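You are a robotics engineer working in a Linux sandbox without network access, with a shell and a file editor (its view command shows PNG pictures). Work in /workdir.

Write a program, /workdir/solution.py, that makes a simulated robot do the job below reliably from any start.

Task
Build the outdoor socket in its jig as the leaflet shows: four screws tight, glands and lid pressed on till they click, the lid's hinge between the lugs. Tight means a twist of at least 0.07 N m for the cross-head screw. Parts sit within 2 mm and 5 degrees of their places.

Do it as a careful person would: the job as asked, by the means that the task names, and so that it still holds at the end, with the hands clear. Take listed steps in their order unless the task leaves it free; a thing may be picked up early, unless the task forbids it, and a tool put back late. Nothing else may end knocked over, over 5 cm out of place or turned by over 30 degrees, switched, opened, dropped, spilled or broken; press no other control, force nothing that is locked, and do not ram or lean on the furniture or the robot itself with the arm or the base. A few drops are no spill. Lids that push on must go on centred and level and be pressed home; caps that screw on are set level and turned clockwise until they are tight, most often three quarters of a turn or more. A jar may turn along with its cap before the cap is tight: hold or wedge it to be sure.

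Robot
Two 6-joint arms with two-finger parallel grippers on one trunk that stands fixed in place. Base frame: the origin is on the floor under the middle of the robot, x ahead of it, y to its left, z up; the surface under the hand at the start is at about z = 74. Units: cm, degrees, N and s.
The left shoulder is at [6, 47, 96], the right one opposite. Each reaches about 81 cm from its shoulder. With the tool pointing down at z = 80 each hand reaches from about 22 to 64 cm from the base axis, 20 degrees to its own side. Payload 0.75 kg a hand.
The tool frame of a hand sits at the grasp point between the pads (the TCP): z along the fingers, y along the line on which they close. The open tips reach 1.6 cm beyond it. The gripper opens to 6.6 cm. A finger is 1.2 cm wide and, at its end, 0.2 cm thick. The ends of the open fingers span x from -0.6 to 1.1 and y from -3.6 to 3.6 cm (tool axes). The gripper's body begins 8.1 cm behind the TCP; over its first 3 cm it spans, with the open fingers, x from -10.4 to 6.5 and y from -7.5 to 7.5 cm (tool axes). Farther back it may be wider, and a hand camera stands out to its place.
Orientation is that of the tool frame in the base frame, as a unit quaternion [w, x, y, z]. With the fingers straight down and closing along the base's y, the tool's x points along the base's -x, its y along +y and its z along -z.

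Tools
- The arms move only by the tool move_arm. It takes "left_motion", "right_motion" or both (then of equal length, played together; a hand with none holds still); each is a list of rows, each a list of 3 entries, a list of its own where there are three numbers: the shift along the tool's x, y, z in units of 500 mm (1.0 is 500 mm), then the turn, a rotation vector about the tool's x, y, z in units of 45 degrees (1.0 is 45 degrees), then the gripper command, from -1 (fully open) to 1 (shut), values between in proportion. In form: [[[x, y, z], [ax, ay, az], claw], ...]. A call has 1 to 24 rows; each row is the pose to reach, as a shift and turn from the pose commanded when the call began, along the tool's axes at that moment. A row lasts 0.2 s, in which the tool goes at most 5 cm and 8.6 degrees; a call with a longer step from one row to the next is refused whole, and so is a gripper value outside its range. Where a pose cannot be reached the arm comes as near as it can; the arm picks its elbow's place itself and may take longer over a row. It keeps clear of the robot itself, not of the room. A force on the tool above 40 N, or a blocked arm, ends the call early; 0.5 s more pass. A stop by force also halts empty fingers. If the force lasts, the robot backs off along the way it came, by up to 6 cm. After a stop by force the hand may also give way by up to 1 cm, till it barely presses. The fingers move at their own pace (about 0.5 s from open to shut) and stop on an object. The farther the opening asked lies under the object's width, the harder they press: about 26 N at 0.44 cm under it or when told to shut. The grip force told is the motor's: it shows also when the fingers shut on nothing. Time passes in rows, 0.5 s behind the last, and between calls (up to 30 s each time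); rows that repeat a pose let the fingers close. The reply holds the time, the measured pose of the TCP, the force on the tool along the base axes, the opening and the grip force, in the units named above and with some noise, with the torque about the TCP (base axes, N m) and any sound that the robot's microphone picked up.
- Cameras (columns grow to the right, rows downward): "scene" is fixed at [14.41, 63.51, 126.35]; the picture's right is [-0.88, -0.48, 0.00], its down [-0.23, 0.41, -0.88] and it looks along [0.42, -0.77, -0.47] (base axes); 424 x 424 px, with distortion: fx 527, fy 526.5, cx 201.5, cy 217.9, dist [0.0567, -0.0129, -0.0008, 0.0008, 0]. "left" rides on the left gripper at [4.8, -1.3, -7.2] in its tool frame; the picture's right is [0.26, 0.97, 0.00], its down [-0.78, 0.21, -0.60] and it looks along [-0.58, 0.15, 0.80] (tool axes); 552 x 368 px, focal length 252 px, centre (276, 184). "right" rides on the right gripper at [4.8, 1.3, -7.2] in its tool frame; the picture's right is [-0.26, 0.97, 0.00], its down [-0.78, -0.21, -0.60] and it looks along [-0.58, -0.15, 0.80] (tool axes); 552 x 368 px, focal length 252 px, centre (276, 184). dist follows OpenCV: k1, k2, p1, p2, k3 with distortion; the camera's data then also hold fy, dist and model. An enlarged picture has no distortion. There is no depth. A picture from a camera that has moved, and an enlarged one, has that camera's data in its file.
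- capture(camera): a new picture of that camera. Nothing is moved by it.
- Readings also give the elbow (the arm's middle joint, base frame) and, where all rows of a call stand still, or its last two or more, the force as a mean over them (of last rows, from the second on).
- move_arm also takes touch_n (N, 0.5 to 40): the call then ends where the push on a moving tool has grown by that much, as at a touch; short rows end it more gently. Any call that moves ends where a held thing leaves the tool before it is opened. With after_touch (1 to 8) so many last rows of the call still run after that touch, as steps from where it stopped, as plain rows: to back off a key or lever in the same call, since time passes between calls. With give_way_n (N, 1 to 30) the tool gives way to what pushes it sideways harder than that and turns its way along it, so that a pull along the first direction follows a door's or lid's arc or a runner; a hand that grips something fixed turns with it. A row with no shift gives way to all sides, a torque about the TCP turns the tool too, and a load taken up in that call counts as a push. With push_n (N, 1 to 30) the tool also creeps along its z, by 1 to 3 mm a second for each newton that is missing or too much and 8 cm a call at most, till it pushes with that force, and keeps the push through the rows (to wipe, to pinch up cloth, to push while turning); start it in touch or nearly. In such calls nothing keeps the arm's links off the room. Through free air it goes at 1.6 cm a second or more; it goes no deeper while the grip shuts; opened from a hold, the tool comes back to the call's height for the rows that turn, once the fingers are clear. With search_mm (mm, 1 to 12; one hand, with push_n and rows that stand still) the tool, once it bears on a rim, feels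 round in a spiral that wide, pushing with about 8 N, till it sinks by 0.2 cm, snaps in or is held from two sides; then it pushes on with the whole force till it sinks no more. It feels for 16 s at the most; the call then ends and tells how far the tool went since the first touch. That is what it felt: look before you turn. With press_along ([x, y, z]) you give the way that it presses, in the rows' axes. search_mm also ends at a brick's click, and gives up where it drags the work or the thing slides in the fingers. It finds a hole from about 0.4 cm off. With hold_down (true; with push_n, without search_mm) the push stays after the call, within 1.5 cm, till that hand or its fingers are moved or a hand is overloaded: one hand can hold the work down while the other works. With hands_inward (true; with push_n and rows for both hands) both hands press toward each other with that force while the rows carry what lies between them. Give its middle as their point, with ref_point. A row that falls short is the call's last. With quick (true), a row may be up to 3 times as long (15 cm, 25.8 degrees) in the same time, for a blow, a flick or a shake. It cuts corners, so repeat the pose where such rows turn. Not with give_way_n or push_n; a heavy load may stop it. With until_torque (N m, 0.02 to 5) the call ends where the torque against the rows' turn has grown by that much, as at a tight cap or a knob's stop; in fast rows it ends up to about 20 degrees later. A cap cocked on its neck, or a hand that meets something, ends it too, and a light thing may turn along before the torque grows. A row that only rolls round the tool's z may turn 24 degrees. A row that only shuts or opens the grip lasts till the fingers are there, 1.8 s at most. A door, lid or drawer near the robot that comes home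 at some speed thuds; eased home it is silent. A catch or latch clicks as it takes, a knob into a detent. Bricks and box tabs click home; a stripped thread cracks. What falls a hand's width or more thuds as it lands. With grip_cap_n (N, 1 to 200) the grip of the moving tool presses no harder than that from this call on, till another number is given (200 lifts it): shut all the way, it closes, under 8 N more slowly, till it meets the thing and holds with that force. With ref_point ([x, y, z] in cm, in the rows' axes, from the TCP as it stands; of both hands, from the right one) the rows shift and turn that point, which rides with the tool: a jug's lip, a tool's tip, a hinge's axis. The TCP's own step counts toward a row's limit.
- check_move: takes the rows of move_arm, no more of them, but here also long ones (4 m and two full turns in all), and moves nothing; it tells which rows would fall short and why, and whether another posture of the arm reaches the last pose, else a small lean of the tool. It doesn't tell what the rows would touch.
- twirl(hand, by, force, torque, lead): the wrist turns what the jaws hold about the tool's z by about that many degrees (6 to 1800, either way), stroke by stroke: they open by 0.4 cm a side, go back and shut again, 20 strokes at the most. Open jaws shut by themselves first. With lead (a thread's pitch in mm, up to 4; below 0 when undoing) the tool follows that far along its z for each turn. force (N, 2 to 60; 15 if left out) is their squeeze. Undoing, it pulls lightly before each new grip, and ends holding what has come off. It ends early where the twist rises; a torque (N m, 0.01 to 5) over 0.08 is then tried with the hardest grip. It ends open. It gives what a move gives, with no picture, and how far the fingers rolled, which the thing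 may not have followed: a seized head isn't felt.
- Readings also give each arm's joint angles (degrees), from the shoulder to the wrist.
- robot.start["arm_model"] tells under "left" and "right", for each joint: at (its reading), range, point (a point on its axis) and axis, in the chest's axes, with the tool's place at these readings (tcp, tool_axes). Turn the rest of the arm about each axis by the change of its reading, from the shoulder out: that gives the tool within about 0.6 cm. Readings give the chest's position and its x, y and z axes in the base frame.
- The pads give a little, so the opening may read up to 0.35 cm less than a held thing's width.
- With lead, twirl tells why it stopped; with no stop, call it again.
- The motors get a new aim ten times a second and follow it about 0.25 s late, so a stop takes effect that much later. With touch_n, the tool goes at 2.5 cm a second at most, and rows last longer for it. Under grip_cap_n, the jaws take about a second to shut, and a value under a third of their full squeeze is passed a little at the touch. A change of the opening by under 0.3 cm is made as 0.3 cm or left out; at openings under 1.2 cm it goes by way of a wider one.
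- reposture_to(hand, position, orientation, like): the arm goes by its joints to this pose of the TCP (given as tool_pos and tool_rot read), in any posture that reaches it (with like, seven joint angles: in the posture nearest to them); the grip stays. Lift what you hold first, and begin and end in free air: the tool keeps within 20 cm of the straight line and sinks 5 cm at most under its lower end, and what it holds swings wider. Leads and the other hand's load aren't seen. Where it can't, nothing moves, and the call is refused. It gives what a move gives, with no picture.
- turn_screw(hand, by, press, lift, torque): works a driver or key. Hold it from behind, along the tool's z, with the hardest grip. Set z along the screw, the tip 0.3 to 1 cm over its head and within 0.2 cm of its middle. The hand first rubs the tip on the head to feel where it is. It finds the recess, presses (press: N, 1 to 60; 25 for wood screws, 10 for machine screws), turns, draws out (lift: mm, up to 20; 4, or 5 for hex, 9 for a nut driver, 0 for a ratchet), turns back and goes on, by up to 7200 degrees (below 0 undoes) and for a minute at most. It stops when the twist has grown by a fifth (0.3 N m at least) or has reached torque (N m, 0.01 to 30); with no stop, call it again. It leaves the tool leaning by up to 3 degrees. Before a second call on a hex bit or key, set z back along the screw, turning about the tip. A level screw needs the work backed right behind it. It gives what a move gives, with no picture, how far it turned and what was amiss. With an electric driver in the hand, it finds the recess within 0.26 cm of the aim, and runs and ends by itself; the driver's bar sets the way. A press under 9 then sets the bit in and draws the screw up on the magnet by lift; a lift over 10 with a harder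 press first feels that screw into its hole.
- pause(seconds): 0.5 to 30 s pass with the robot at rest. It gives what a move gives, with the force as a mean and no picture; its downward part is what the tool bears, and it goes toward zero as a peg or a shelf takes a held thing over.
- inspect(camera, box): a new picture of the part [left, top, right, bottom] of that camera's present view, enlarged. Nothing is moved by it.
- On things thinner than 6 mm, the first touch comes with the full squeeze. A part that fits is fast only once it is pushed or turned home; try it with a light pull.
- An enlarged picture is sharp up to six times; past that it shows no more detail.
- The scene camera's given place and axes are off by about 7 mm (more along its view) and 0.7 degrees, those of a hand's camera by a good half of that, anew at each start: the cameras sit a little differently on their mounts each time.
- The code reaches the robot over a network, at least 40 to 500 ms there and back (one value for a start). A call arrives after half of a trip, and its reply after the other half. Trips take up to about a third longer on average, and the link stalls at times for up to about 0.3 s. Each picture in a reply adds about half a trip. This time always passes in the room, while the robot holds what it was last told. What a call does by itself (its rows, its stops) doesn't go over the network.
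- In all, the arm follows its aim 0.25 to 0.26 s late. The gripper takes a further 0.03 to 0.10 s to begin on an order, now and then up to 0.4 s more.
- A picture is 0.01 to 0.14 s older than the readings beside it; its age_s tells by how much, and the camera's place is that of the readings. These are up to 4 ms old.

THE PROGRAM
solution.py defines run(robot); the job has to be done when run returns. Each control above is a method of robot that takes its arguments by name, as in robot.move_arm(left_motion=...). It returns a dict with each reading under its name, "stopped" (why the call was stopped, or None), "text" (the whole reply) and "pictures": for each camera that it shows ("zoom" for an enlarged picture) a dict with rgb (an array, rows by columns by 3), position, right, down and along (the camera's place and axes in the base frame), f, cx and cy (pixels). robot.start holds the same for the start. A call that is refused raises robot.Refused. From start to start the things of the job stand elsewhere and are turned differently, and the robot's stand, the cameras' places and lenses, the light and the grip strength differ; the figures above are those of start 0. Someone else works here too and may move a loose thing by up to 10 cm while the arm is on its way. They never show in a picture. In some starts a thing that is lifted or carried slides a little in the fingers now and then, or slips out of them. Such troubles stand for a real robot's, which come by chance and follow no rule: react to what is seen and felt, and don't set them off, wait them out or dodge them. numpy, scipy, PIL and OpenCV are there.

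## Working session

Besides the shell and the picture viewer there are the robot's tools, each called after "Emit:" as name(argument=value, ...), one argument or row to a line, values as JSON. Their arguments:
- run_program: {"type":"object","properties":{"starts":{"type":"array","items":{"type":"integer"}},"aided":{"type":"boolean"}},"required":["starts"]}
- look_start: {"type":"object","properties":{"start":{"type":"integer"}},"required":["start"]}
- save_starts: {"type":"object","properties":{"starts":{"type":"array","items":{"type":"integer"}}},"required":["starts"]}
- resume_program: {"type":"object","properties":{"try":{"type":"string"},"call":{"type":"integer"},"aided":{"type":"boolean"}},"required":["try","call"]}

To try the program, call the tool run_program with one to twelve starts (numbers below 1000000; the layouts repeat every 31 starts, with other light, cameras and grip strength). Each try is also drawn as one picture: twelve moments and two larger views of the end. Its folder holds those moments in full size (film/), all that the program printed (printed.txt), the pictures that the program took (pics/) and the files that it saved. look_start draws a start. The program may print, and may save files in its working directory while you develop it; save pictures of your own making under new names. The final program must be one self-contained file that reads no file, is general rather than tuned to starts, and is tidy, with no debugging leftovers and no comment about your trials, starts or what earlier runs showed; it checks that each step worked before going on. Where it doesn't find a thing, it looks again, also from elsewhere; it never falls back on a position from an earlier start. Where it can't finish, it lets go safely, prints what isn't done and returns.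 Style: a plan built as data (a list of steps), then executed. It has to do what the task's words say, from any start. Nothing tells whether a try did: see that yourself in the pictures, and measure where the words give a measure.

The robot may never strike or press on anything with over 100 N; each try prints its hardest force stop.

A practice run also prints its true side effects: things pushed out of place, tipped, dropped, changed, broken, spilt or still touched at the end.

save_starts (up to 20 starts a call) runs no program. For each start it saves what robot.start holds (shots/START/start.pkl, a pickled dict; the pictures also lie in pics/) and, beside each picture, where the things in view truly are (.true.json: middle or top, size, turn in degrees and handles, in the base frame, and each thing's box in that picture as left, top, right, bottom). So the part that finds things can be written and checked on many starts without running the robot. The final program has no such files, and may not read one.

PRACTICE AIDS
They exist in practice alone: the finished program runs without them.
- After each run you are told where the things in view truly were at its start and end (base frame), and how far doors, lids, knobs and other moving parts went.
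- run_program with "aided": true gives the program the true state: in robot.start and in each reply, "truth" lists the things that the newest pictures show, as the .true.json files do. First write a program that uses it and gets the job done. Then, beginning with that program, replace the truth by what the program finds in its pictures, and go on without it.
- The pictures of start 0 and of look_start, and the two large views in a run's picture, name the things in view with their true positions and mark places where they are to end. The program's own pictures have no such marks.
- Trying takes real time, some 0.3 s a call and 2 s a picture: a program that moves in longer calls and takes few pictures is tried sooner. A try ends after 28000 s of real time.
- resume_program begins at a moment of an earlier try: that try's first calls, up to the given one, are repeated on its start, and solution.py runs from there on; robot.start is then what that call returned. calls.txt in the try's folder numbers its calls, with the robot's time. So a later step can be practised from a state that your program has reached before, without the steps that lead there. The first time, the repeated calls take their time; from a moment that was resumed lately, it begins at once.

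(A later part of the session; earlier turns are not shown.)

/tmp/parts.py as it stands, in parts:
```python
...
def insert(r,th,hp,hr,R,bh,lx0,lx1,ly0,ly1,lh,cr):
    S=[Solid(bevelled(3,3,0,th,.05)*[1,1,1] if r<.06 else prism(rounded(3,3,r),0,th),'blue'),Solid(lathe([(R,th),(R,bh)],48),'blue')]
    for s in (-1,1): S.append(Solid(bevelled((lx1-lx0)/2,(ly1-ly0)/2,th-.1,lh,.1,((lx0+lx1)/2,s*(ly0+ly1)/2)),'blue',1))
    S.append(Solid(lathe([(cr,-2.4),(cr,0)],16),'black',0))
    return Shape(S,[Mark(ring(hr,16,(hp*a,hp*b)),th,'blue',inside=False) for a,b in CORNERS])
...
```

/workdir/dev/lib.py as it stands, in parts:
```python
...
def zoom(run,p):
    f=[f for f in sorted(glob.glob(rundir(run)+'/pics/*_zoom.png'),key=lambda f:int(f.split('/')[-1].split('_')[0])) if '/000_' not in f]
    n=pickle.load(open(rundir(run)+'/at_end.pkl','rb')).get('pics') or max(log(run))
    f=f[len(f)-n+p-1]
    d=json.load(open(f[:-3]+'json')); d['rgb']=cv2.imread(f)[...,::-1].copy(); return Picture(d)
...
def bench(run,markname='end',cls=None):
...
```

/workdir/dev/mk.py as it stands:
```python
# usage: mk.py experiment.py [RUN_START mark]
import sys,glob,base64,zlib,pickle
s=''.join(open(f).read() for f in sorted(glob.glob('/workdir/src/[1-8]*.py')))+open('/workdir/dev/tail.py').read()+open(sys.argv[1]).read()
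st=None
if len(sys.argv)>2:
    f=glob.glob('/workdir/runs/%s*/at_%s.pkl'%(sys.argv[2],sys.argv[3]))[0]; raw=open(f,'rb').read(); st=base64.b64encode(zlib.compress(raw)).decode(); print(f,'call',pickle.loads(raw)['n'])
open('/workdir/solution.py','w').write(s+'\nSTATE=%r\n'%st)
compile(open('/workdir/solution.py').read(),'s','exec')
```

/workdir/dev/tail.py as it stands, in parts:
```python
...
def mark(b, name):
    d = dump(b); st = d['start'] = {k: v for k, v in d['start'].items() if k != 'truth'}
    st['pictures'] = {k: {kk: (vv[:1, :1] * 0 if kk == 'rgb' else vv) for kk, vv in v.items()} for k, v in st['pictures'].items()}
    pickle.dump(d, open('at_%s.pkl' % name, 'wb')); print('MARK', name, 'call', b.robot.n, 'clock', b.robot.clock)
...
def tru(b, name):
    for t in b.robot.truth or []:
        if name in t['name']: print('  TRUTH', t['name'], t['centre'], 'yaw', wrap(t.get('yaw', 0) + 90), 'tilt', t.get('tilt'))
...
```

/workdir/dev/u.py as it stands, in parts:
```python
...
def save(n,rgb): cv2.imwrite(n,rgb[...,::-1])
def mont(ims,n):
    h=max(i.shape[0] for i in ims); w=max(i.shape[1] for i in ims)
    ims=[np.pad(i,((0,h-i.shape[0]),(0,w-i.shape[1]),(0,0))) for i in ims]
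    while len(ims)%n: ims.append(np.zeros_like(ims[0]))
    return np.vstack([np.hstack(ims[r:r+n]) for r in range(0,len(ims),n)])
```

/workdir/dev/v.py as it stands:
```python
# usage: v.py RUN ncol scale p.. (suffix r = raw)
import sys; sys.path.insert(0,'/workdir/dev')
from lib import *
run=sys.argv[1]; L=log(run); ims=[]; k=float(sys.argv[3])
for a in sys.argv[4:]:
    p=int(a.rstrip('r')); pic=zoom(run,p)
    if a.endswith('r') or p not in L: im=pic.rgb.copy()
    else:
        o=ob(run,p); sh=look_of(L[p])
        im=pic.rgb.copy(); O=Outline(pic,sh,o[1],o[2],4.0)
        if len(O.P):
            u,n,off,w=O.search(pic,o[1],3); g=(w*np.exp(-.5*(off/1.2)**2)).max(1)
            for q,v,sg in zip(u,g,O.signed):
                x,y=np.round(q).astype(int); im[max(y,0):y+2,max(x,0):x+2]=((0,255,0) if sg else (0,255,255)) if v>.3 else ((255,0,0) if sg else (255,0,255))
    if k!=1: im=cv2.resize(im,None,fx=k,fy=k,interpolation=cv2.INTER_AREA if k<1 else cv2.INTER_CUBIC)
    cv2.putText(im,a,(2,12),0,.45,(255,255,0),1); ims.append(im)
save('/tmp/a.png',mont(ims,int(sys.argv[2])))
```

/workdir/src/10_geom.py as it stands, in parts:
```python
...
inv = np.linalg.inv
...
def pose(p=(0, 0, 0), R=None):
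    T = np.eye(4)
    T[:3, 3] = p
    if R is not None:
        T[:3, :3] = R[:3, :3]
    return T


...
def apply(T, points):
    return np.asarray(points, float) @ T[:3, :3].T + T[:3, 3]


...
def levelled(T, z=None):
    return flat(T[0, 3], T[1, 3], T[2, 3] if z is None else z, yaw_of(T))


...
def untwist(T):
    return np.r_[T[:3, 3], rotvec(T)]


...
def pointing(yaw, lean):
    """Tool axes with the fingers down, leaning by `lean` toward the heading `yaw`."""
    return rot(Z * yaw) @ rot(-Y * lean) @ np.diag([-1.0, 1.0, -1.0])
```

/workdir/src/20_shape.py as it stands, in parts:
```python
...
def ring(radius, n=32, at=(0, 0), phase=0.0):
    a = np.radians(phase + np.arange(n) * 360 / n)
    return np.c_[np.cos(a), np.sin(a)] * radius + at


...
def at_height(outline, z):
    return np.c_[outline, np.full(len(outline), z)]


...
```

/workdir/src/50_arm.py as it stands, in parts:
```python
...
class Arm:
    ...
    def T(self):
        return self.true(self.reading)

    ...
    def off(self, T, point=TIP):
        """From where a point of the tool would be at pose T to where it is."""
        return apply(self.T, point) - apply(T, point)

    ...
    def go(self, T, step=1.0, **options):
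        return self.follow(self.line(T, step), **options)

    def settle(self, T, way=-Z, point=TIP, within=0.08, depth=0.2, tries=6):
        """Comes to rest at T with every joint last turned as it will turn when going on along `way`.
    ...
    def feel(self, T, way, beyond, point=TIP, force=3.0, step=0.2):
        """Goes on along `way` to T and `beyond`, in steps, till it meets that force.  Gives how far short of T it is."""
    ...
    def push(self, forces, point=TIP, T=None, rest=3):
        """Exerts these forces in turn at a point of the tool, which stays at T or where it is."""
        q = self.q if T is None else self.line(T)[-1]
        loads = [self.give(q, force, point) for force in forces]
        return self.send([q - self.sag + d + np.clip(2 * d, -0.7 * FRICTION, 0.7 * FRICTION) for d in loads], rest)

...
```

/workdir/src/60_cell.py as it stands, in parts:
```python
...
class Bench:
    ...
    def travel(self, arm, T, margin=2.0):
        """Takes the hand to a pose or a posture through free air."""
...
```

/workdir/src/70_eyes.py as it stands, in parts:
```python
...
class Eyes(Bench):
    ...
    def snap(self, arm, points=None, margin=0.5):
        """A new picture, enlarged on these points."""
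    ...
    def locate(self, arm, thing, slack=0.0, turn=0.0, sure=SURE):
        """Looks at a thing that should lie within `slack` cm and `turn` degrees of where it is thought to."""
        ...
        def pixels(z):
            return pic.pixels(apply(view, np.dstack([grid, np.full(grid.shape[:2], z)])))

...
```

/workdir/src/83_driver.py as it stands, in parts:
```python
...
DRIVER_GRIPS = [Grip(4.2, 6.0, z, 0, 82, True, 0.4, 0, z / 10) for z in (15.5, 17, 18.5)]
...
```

View /tmp/a.png

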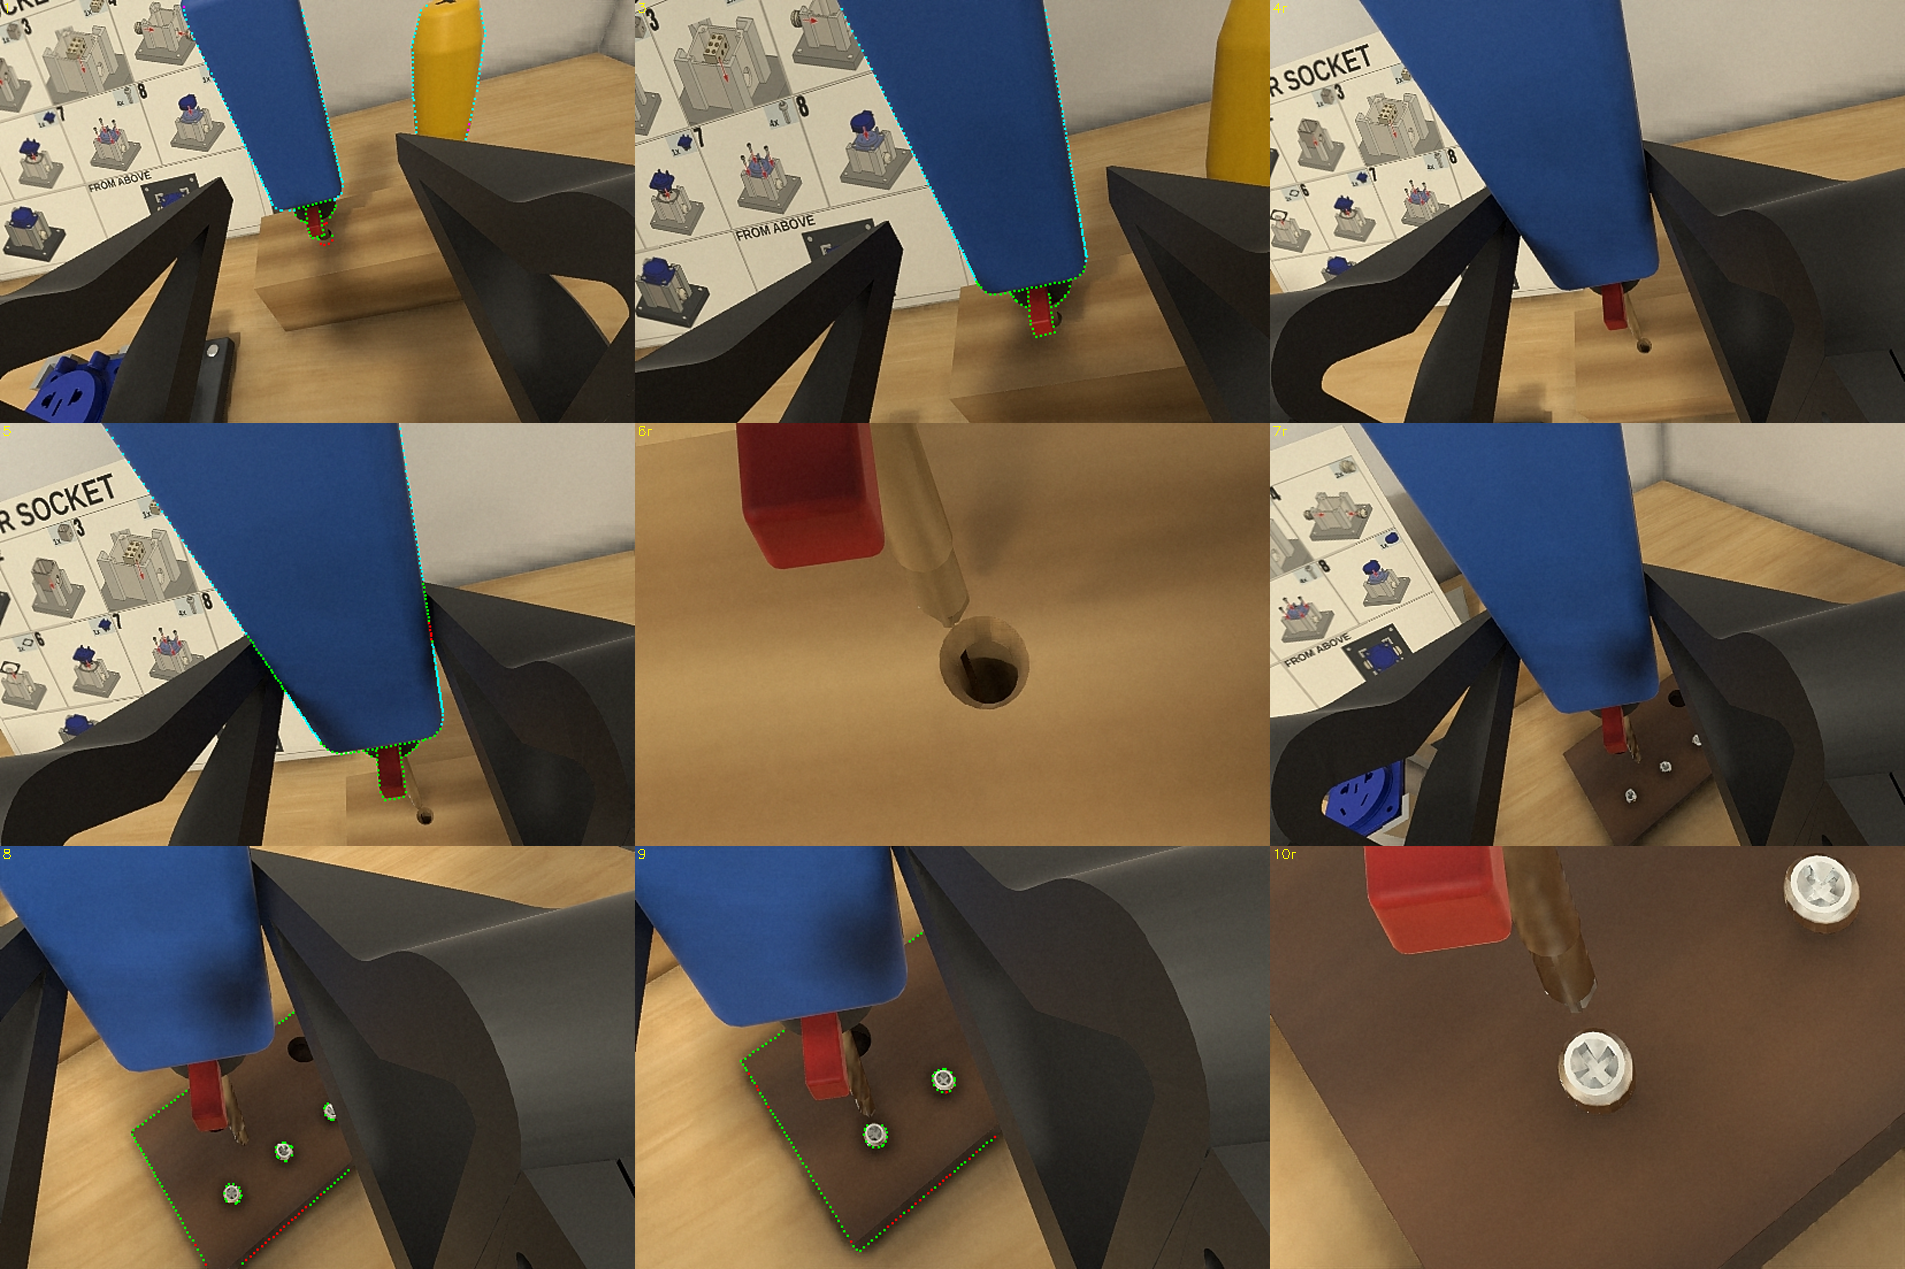

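```bash
cd /workdir; export OMP_NUM_THREADS=1 OPENBLAS_NUM_THREADS=1; cat > /tmp/t.py <<'E'
import sys; sys.path.insert(0,'/workdir/dev')
from lib import *
b=bench('032'); arm=b.right; T=inv(arm.camera)@arm.grip
print(T[:3,3], untwist(inv(DRIVER_GRIPS[0].T)@inv(arm.grip)))
ims=[]
for p in (6,10):
    pic=zoom('032',p); print(pic.f)
    u=pic.pixels(T[:3,3]); x,y=u.astype(int); k=5
    im=pic.rgb.astype(float)[max(y-130,0):y+90,x-80:x+80]; im=np.clip((im-im.mean())*2+128,0,255).astype(np.uint8); im=cv2.resize(im,None,fx=k,fy=k,interpolation=cv2.INTER_CUBIC)
    for z,r in ((0,0),(0.5,.3),(2,.3),(3,.3),(4,.3)):
        for q in pic.pixels(apply(T,at_height(ring(r,24),z))): cv2.circle(im,tuple(((q-(x-80,max(y-130,0))+.5)*k).astype(int)),1,(0,255,0),-1)
    ims.append(im)
save('/tmp/a.png',mont(ims,2))
E
python3 /tmp/t.py
```

```text
[ 3.674  9.159 20.324] [-0.089 -0.008  0.051  0.023 -0.989  0.243]
1497.2
1513.5
```

View /tmp/a.png

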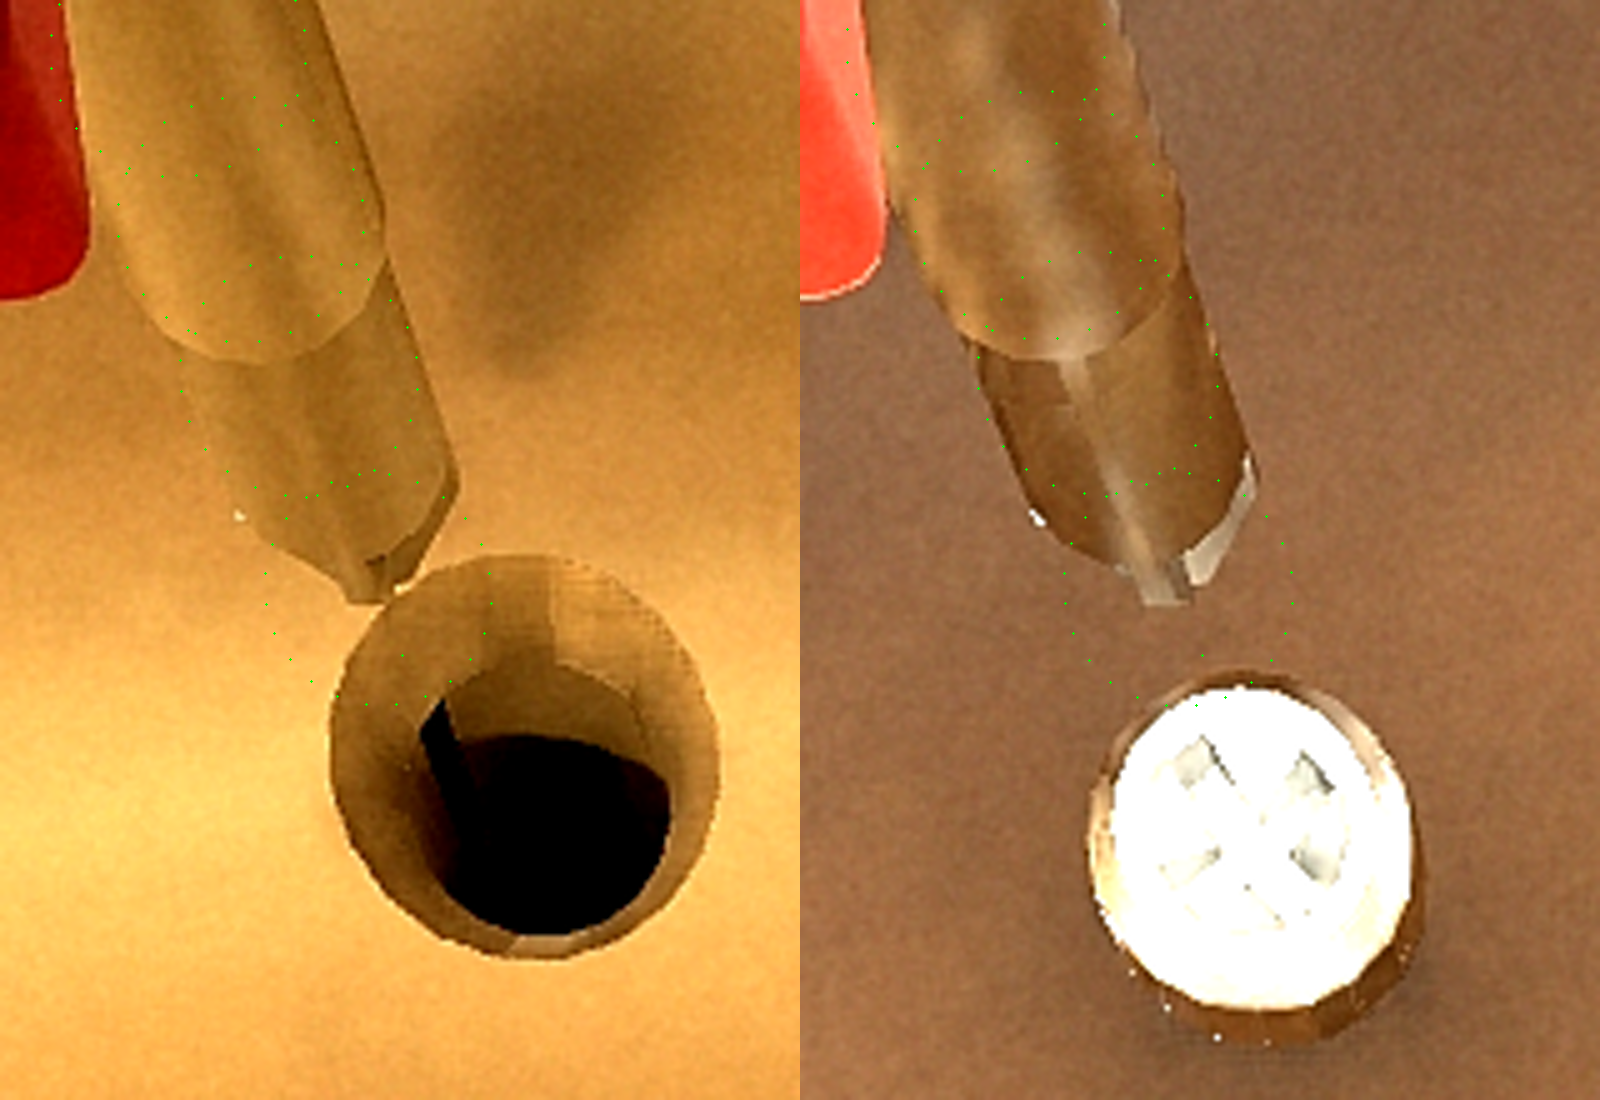

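```bash
cd /workdir; export OMP_NUM_THREADS=1 OPENBLAS_NUM_THREADS=1; cat > dev/e7.py <<'E'
def experiment(b):
    arm=b.right; s=b.screws[0]
    b.travel(b.left,pose((38,-9,82),pointing(-75,38)))
    b.locate(b.left,b.stand,1.0,8); b.locate(arm,b.stand,.2); b.locate(arm,s,.2)
    def pics():
        b.snap(arm,apply(s.T,[[0,0,0]]),1.5); b.snap(b.left,apply(s.T,[[0,0,0.5]]),2.0); tru(b,'shaft'); 
        print([t for t in b.robot.truth if 'shaft' in t['name'] or 'head screw' in t['name']][:3])
    arm.grip=arm.grip@pose((0.2,0,0)); point=arm.grip[:3,3]
    D=pose(s.T[:3,3],levelled(arm.T@arm.grip)); T=D@inv(arm.grip)
    arm.settle(pose(Z*.4)@T,point=point,within=0.05); pics()
    arm.feel(T,-Z,0.9,point,force=3,step=0.15); pics()
    arm.push([-Z*f for f in (3,4,5,6)],point); print(arm.off(T,point),arm.force); pics()
    arm.push([-Z*f for f in (4,2,0)],point)
    arm.go(pose(Z*2.5)@T,step=0.4); pics(); b.snap(b.left,apply(s.T,[[0,0,1.5]]),2.0);mark(b,'lifted')
E
python3 dev/mk.py dev/e7.py 032 over
```

```text
/workdir/runs/032_start18/at_over.pkl call 416
```

Emit:
resume_program(
  try="032_start18",
  call=416,
  aided=true,
)

```text
start 18: the program ran to its end; ended at 729 s after 29 calls; force stops 0; side effects: os rack power is still touched; picture: runs/033_start18/film.png
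truly, at the start (base frame, cm): large socket box middle [41.2, 9.0, 76.5], turned 131.0 degrees; terminal strip middle [38.4, -3.5, 74.7], turned 76.0 degrees; large gasket middle [44.5, 32.6, 75.4], turned -95.0 degrees; large socket insert middle [36.5, -11.1, 76.2], turned 169.0 degrees; large cable gland middle [45.9, -25.0, 75.5], turned 96.0 degrees; large cable gland middle [46.6, -32.2, 75.5], turned 96.0 degrees; cross-head screw middle [41.6, -23.6, 75.2], turned 96.0 degrees; cross-head screw middle [41.9, -27.2, 75.2], turned 96.0 degrees; large socket lid middle [46.6, 22.0, 74.6], turned 105.0 degrees; electric cross screwdriver middle [60.5, -20.8, 89.9], turned -88.0 degrees; way bar (green end pushed in: it drives in; red: o middle [60.0, -20.8, 84.8], slid to 0.5 (shut -0.5, open 0.5); screw stand middle [44.3, -28.9, 74.6], turned -84.0 degrees; cross screwdriver middle [60.8, -29.1, 84.1], turned -88.0 degrees; electric cross screwdriver shaft middle [60.5, -20.8, 79.5], turned to -0.0 degrees (shut 0.0, open 360.0); tool block middle [60.7, -25.0, 77.5], turned -88.0 degrees; gasket rest middle [44.5, 32.6, 74.6], turned -95.0 degrees
truly, at the end (base frame, cm): large socket box middle [50.5, -5.0, 77.9], turned 90.0 degrees; large gasket middle [50.4, -5.0, 80.5], turned -180.0 degrees; large socket insert middle [50.5, -5.0, 79.9], turned -90.0 degrees; large cable gland middle [50.5, -1.7, 77.3], turned 180.0 degrees; large cable gland middle [50.5, -8.2, 77.3], turned 0.0 degrees; cross-head screw middle [41.6, -23.4, 75.2], turned -152.0 degrees; cross-head screw middle [41.9, -27.0, 75.2], turned 96.0 degrees; large socket lid middle [46.6, 22.0, 74.6], turned 105.0 degrees; electric cross screwdriver middle [41.2, -23.5, 93.7], turned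 -113.0 degrees; way bar (green end pushed in: it drives in; red: o middle [40.8, -23.3, 88.6], slid to 0.5 (shut -0.5, open 0.5); electric cross screwdriver shaft middle [41.3, -23.5, 83.3], turned to -311.6 degrees (shut 0.0, open 360.0); screw stand middle [44.3, -28.7, 74.6], turned -84.0 degrees; cross screwdriver middle [60.7, -29.2, 84.1], turned -86.0 degrees; tool block middle [60.4, -25.1, 77.5], turned -86.0 degrees; outdoor socket leaflet middle [78.7, 6.7, 87.3], turned -91.0 degrees; gasket rest middle [44.5, 32.6, 74.6], turned -95.0 degrees
truly, parts that move: way bar (green end pushed in: it drives in; red: o slides from -5 (shut) to 5 (open) mm: 5 at the start, 5 to 5 on the way, 5 at the end; electric cross screwdriver shaft turns from 0 (shut) to 360 (open) degrees: -0 at the start, -311.6 to -0 on the way, -311.6 at the end
.5, -23.4, 75.2], 'size': [0.9, 0.9, 2.0], 'yaw': 96.0, 'tilt': 0, 'foot_top_z': [74.2, 76.2]}, {'name': 'cross-head screw', 'centre': [41.9, -27.0, 75.2], 'size': [0.9, 0.9, 2.0], 'yaw': 96.0, 'tilt': 0, 'foot_top_z': [74.2, 76.2]}, {'name': 'electric cross screwdriver shaft', 'centre': [41.4, -23.5, 81.3], 'moves': 'turns', 'axis': [-0.01, 0.0, 1.0], 'pivot': [41.4, -23.5, 76.4], 'now': -0.3, 'shut_open': [0.0, 360.0]}]
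   feel left 0.25 short 0.23 [0.09 0.02 0.23] [0.  0.4 0. ]
   feel left 0.10 short 0.09 [0.08 0.04 0.09] [0.1 0.4 0.2]
   feel left -0.05 short -0.00 [ 0.16  0.09 -0.  ] [0.2 0.9 0.9]
   feel left -0.20 short -0.00 [ 0.18  0.12 -0.  ] [0.  0.8 1.1]
   feel left -0.35 short -0.03 [ 0.27  0.11 -0.03] [-1.5  0.7  3.9]
  TRUTH electric cross screwdriver shaft [41.6, -23.4, 80.9] yaw 90.0 tilt None
[{'name': 'cross-head screw', 'centre': [41.6, -23.4, 75.2], 'size': [0.9, 0.9, 2.0], 'yaw': 97.0, 'tilt': 6, 'foot_top_z': [74.1, 76.2]}, {'name': 'cross-head screw', 'centre': [41.9, -27.0, 75.2], 'size': [0.9, 0.9, 2.0], 'yaw': 96.0, 'tilt': 0, 'foot_top_z': [74.2, 76.2]}, {'name': 'electric cross screwdriver shaft', 'centre': [41.6, -23.4, 80.9], 'moves': 'turns', 'axis': [-0.01, 0.0, 1.0], 'pivot': [41.7, -23.4, 76.0], 'now': -0.3, 'shut_open': [0.0, 360.0]}]
[ 0.26  0.1  -0.12] [-0.68  0.39  4.42]
  TRUTH electric cross screwdriver shaft [41.6, -23.4, 80.8] yaw 90.0 tilt None
[{'name': 'cross-head screw', 'centre': [41.6, -23.4, 75.2], 'size': [0.9, 0.9, 2.0], 'yaw': 25.0, 'tilt': 4, 'foot_top_z': [74.2, 76.2]}, {'name': 'cross-head screw', 'centre': [41.9, -27.0, 75.2], 'size': [0.9, 0.9, 2.0], 'yaw': 96.0, 'tilt': 0, 'foot_top_z': [74.2, 76.2]}, {'name': 'electric cross screwdriver shaft', 'centre': [41.6, -23.4, 80.8], 'moves': 'turns', 'axis': [-0.01, 0.0, 1.0], 'pivot': [41.6, -23.4, 75.9], 'now': -136.6, 'shut_open': [0.0, 360.0]}]
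  TRUTH electric cross screwdriver shaft [41.3, -23.5, 83.3] yaw 90.0 tilt None
[{'name': 'cross-head screw', 'centre': [41.6, -23.4, 75.2], 'size': [0.9, 0.9, 2.0], 'yaw': -152.0, 'tilt': 0, 'foot_top_z': [74.2, 76.2]}, {'name': 'cross-head screw', 'centre': [41.9, -27.0, 75.2], 'size': [0.9, 0.9, 2.0], 'yaw': 96.0, 'tilt': 0, 'foot_top_z': [74.2, 76.2]}, {'name': 'electric cross screwdriver shaft', 'centre': [41.3, -23.5, 83.3], 'moves': 'turns', 'axis': [-0.01, 0.0, 1.0], 'pivot': [41.3, -23.5, 78.4], 'now': -311.6, 'shut_open': [0.0, 360.0]}]
MARK lifted call 445 clock 728.6
MARK end call 445 clock 728.6
```

```bash
cd /workdir; export OMP_NUM_THREADS=1 OPENBLAS_NUM_THREADS=1; python3 dev/v.py 033 4 0.85 4r 6r 8r 10r 5r 7r 9r 12r
```

```text
(no output)
```

View /tmp/a.png

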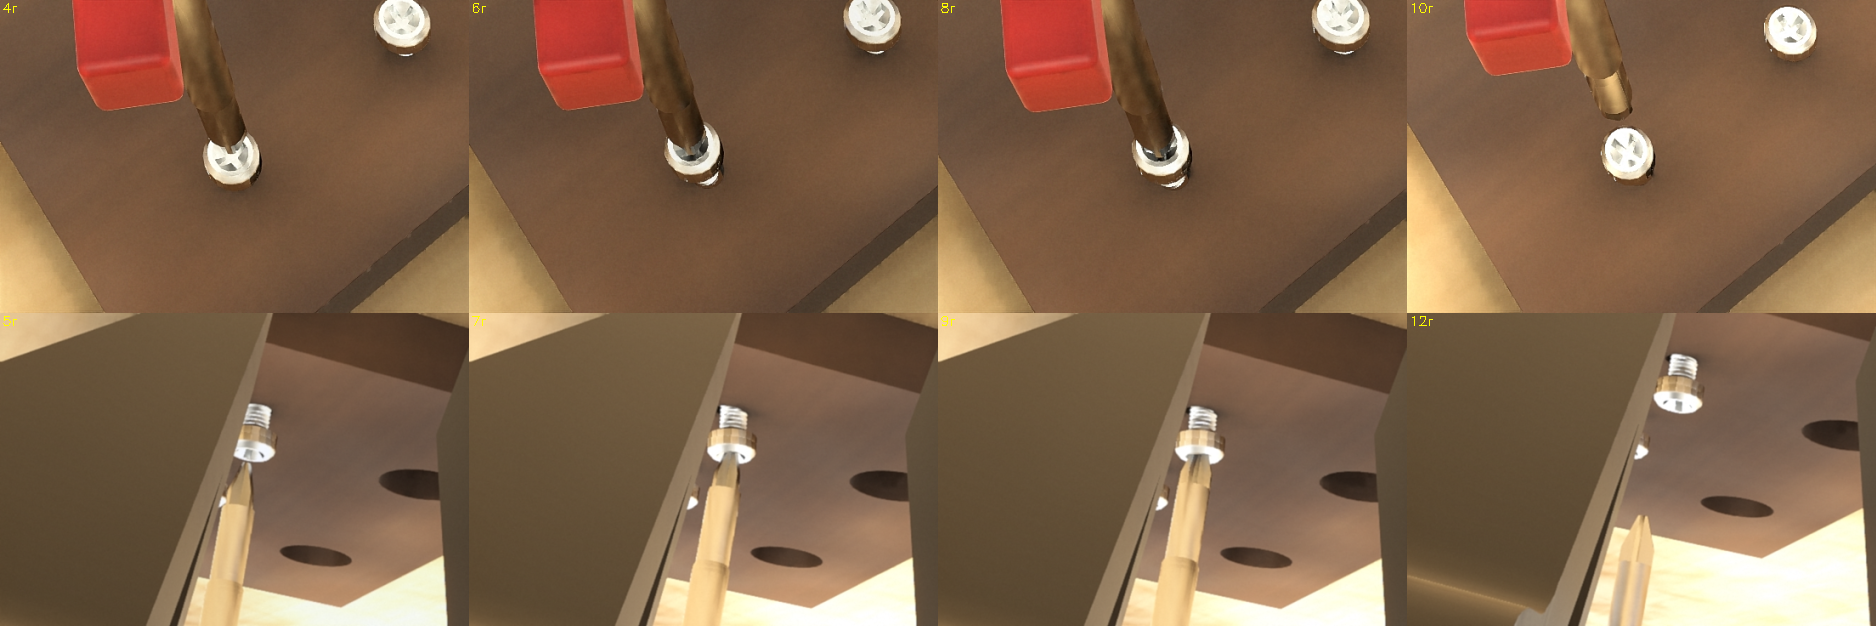

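```bash
cd /workdir; wc -l src/*.py dev/*.py
```

```text
    97 src/10_geom.py
   144 src/20_shape.py
   219 src/30_vision.py
   118 src/40_parts.py
   253 src/50_arm.py
   259 src/60_cell.py
   216 src/70_eyes.py
   171 src/80_hands.py
    56 src/83_driver.py
   117 src/85_job.py
    80 dev/base0.py
    10 dev/e1.py
    26 dev/e2.py
    16 dev/e3.py
     4 dev/e4.py
    13 dev/e5.py
    11 dev/e6.py
    14 dev/e7.py
     3 dev/ed.py
    98 dev/lib.py
    15 dev/m.py
     8 dev/mk.py
    21 dev/t_find.py
    27 dev/t_plan.py
    12 dev/t_why.py
    87 dev/tail.py
    26 dev/u.py
    17 dev/v.py
  2138 total
```

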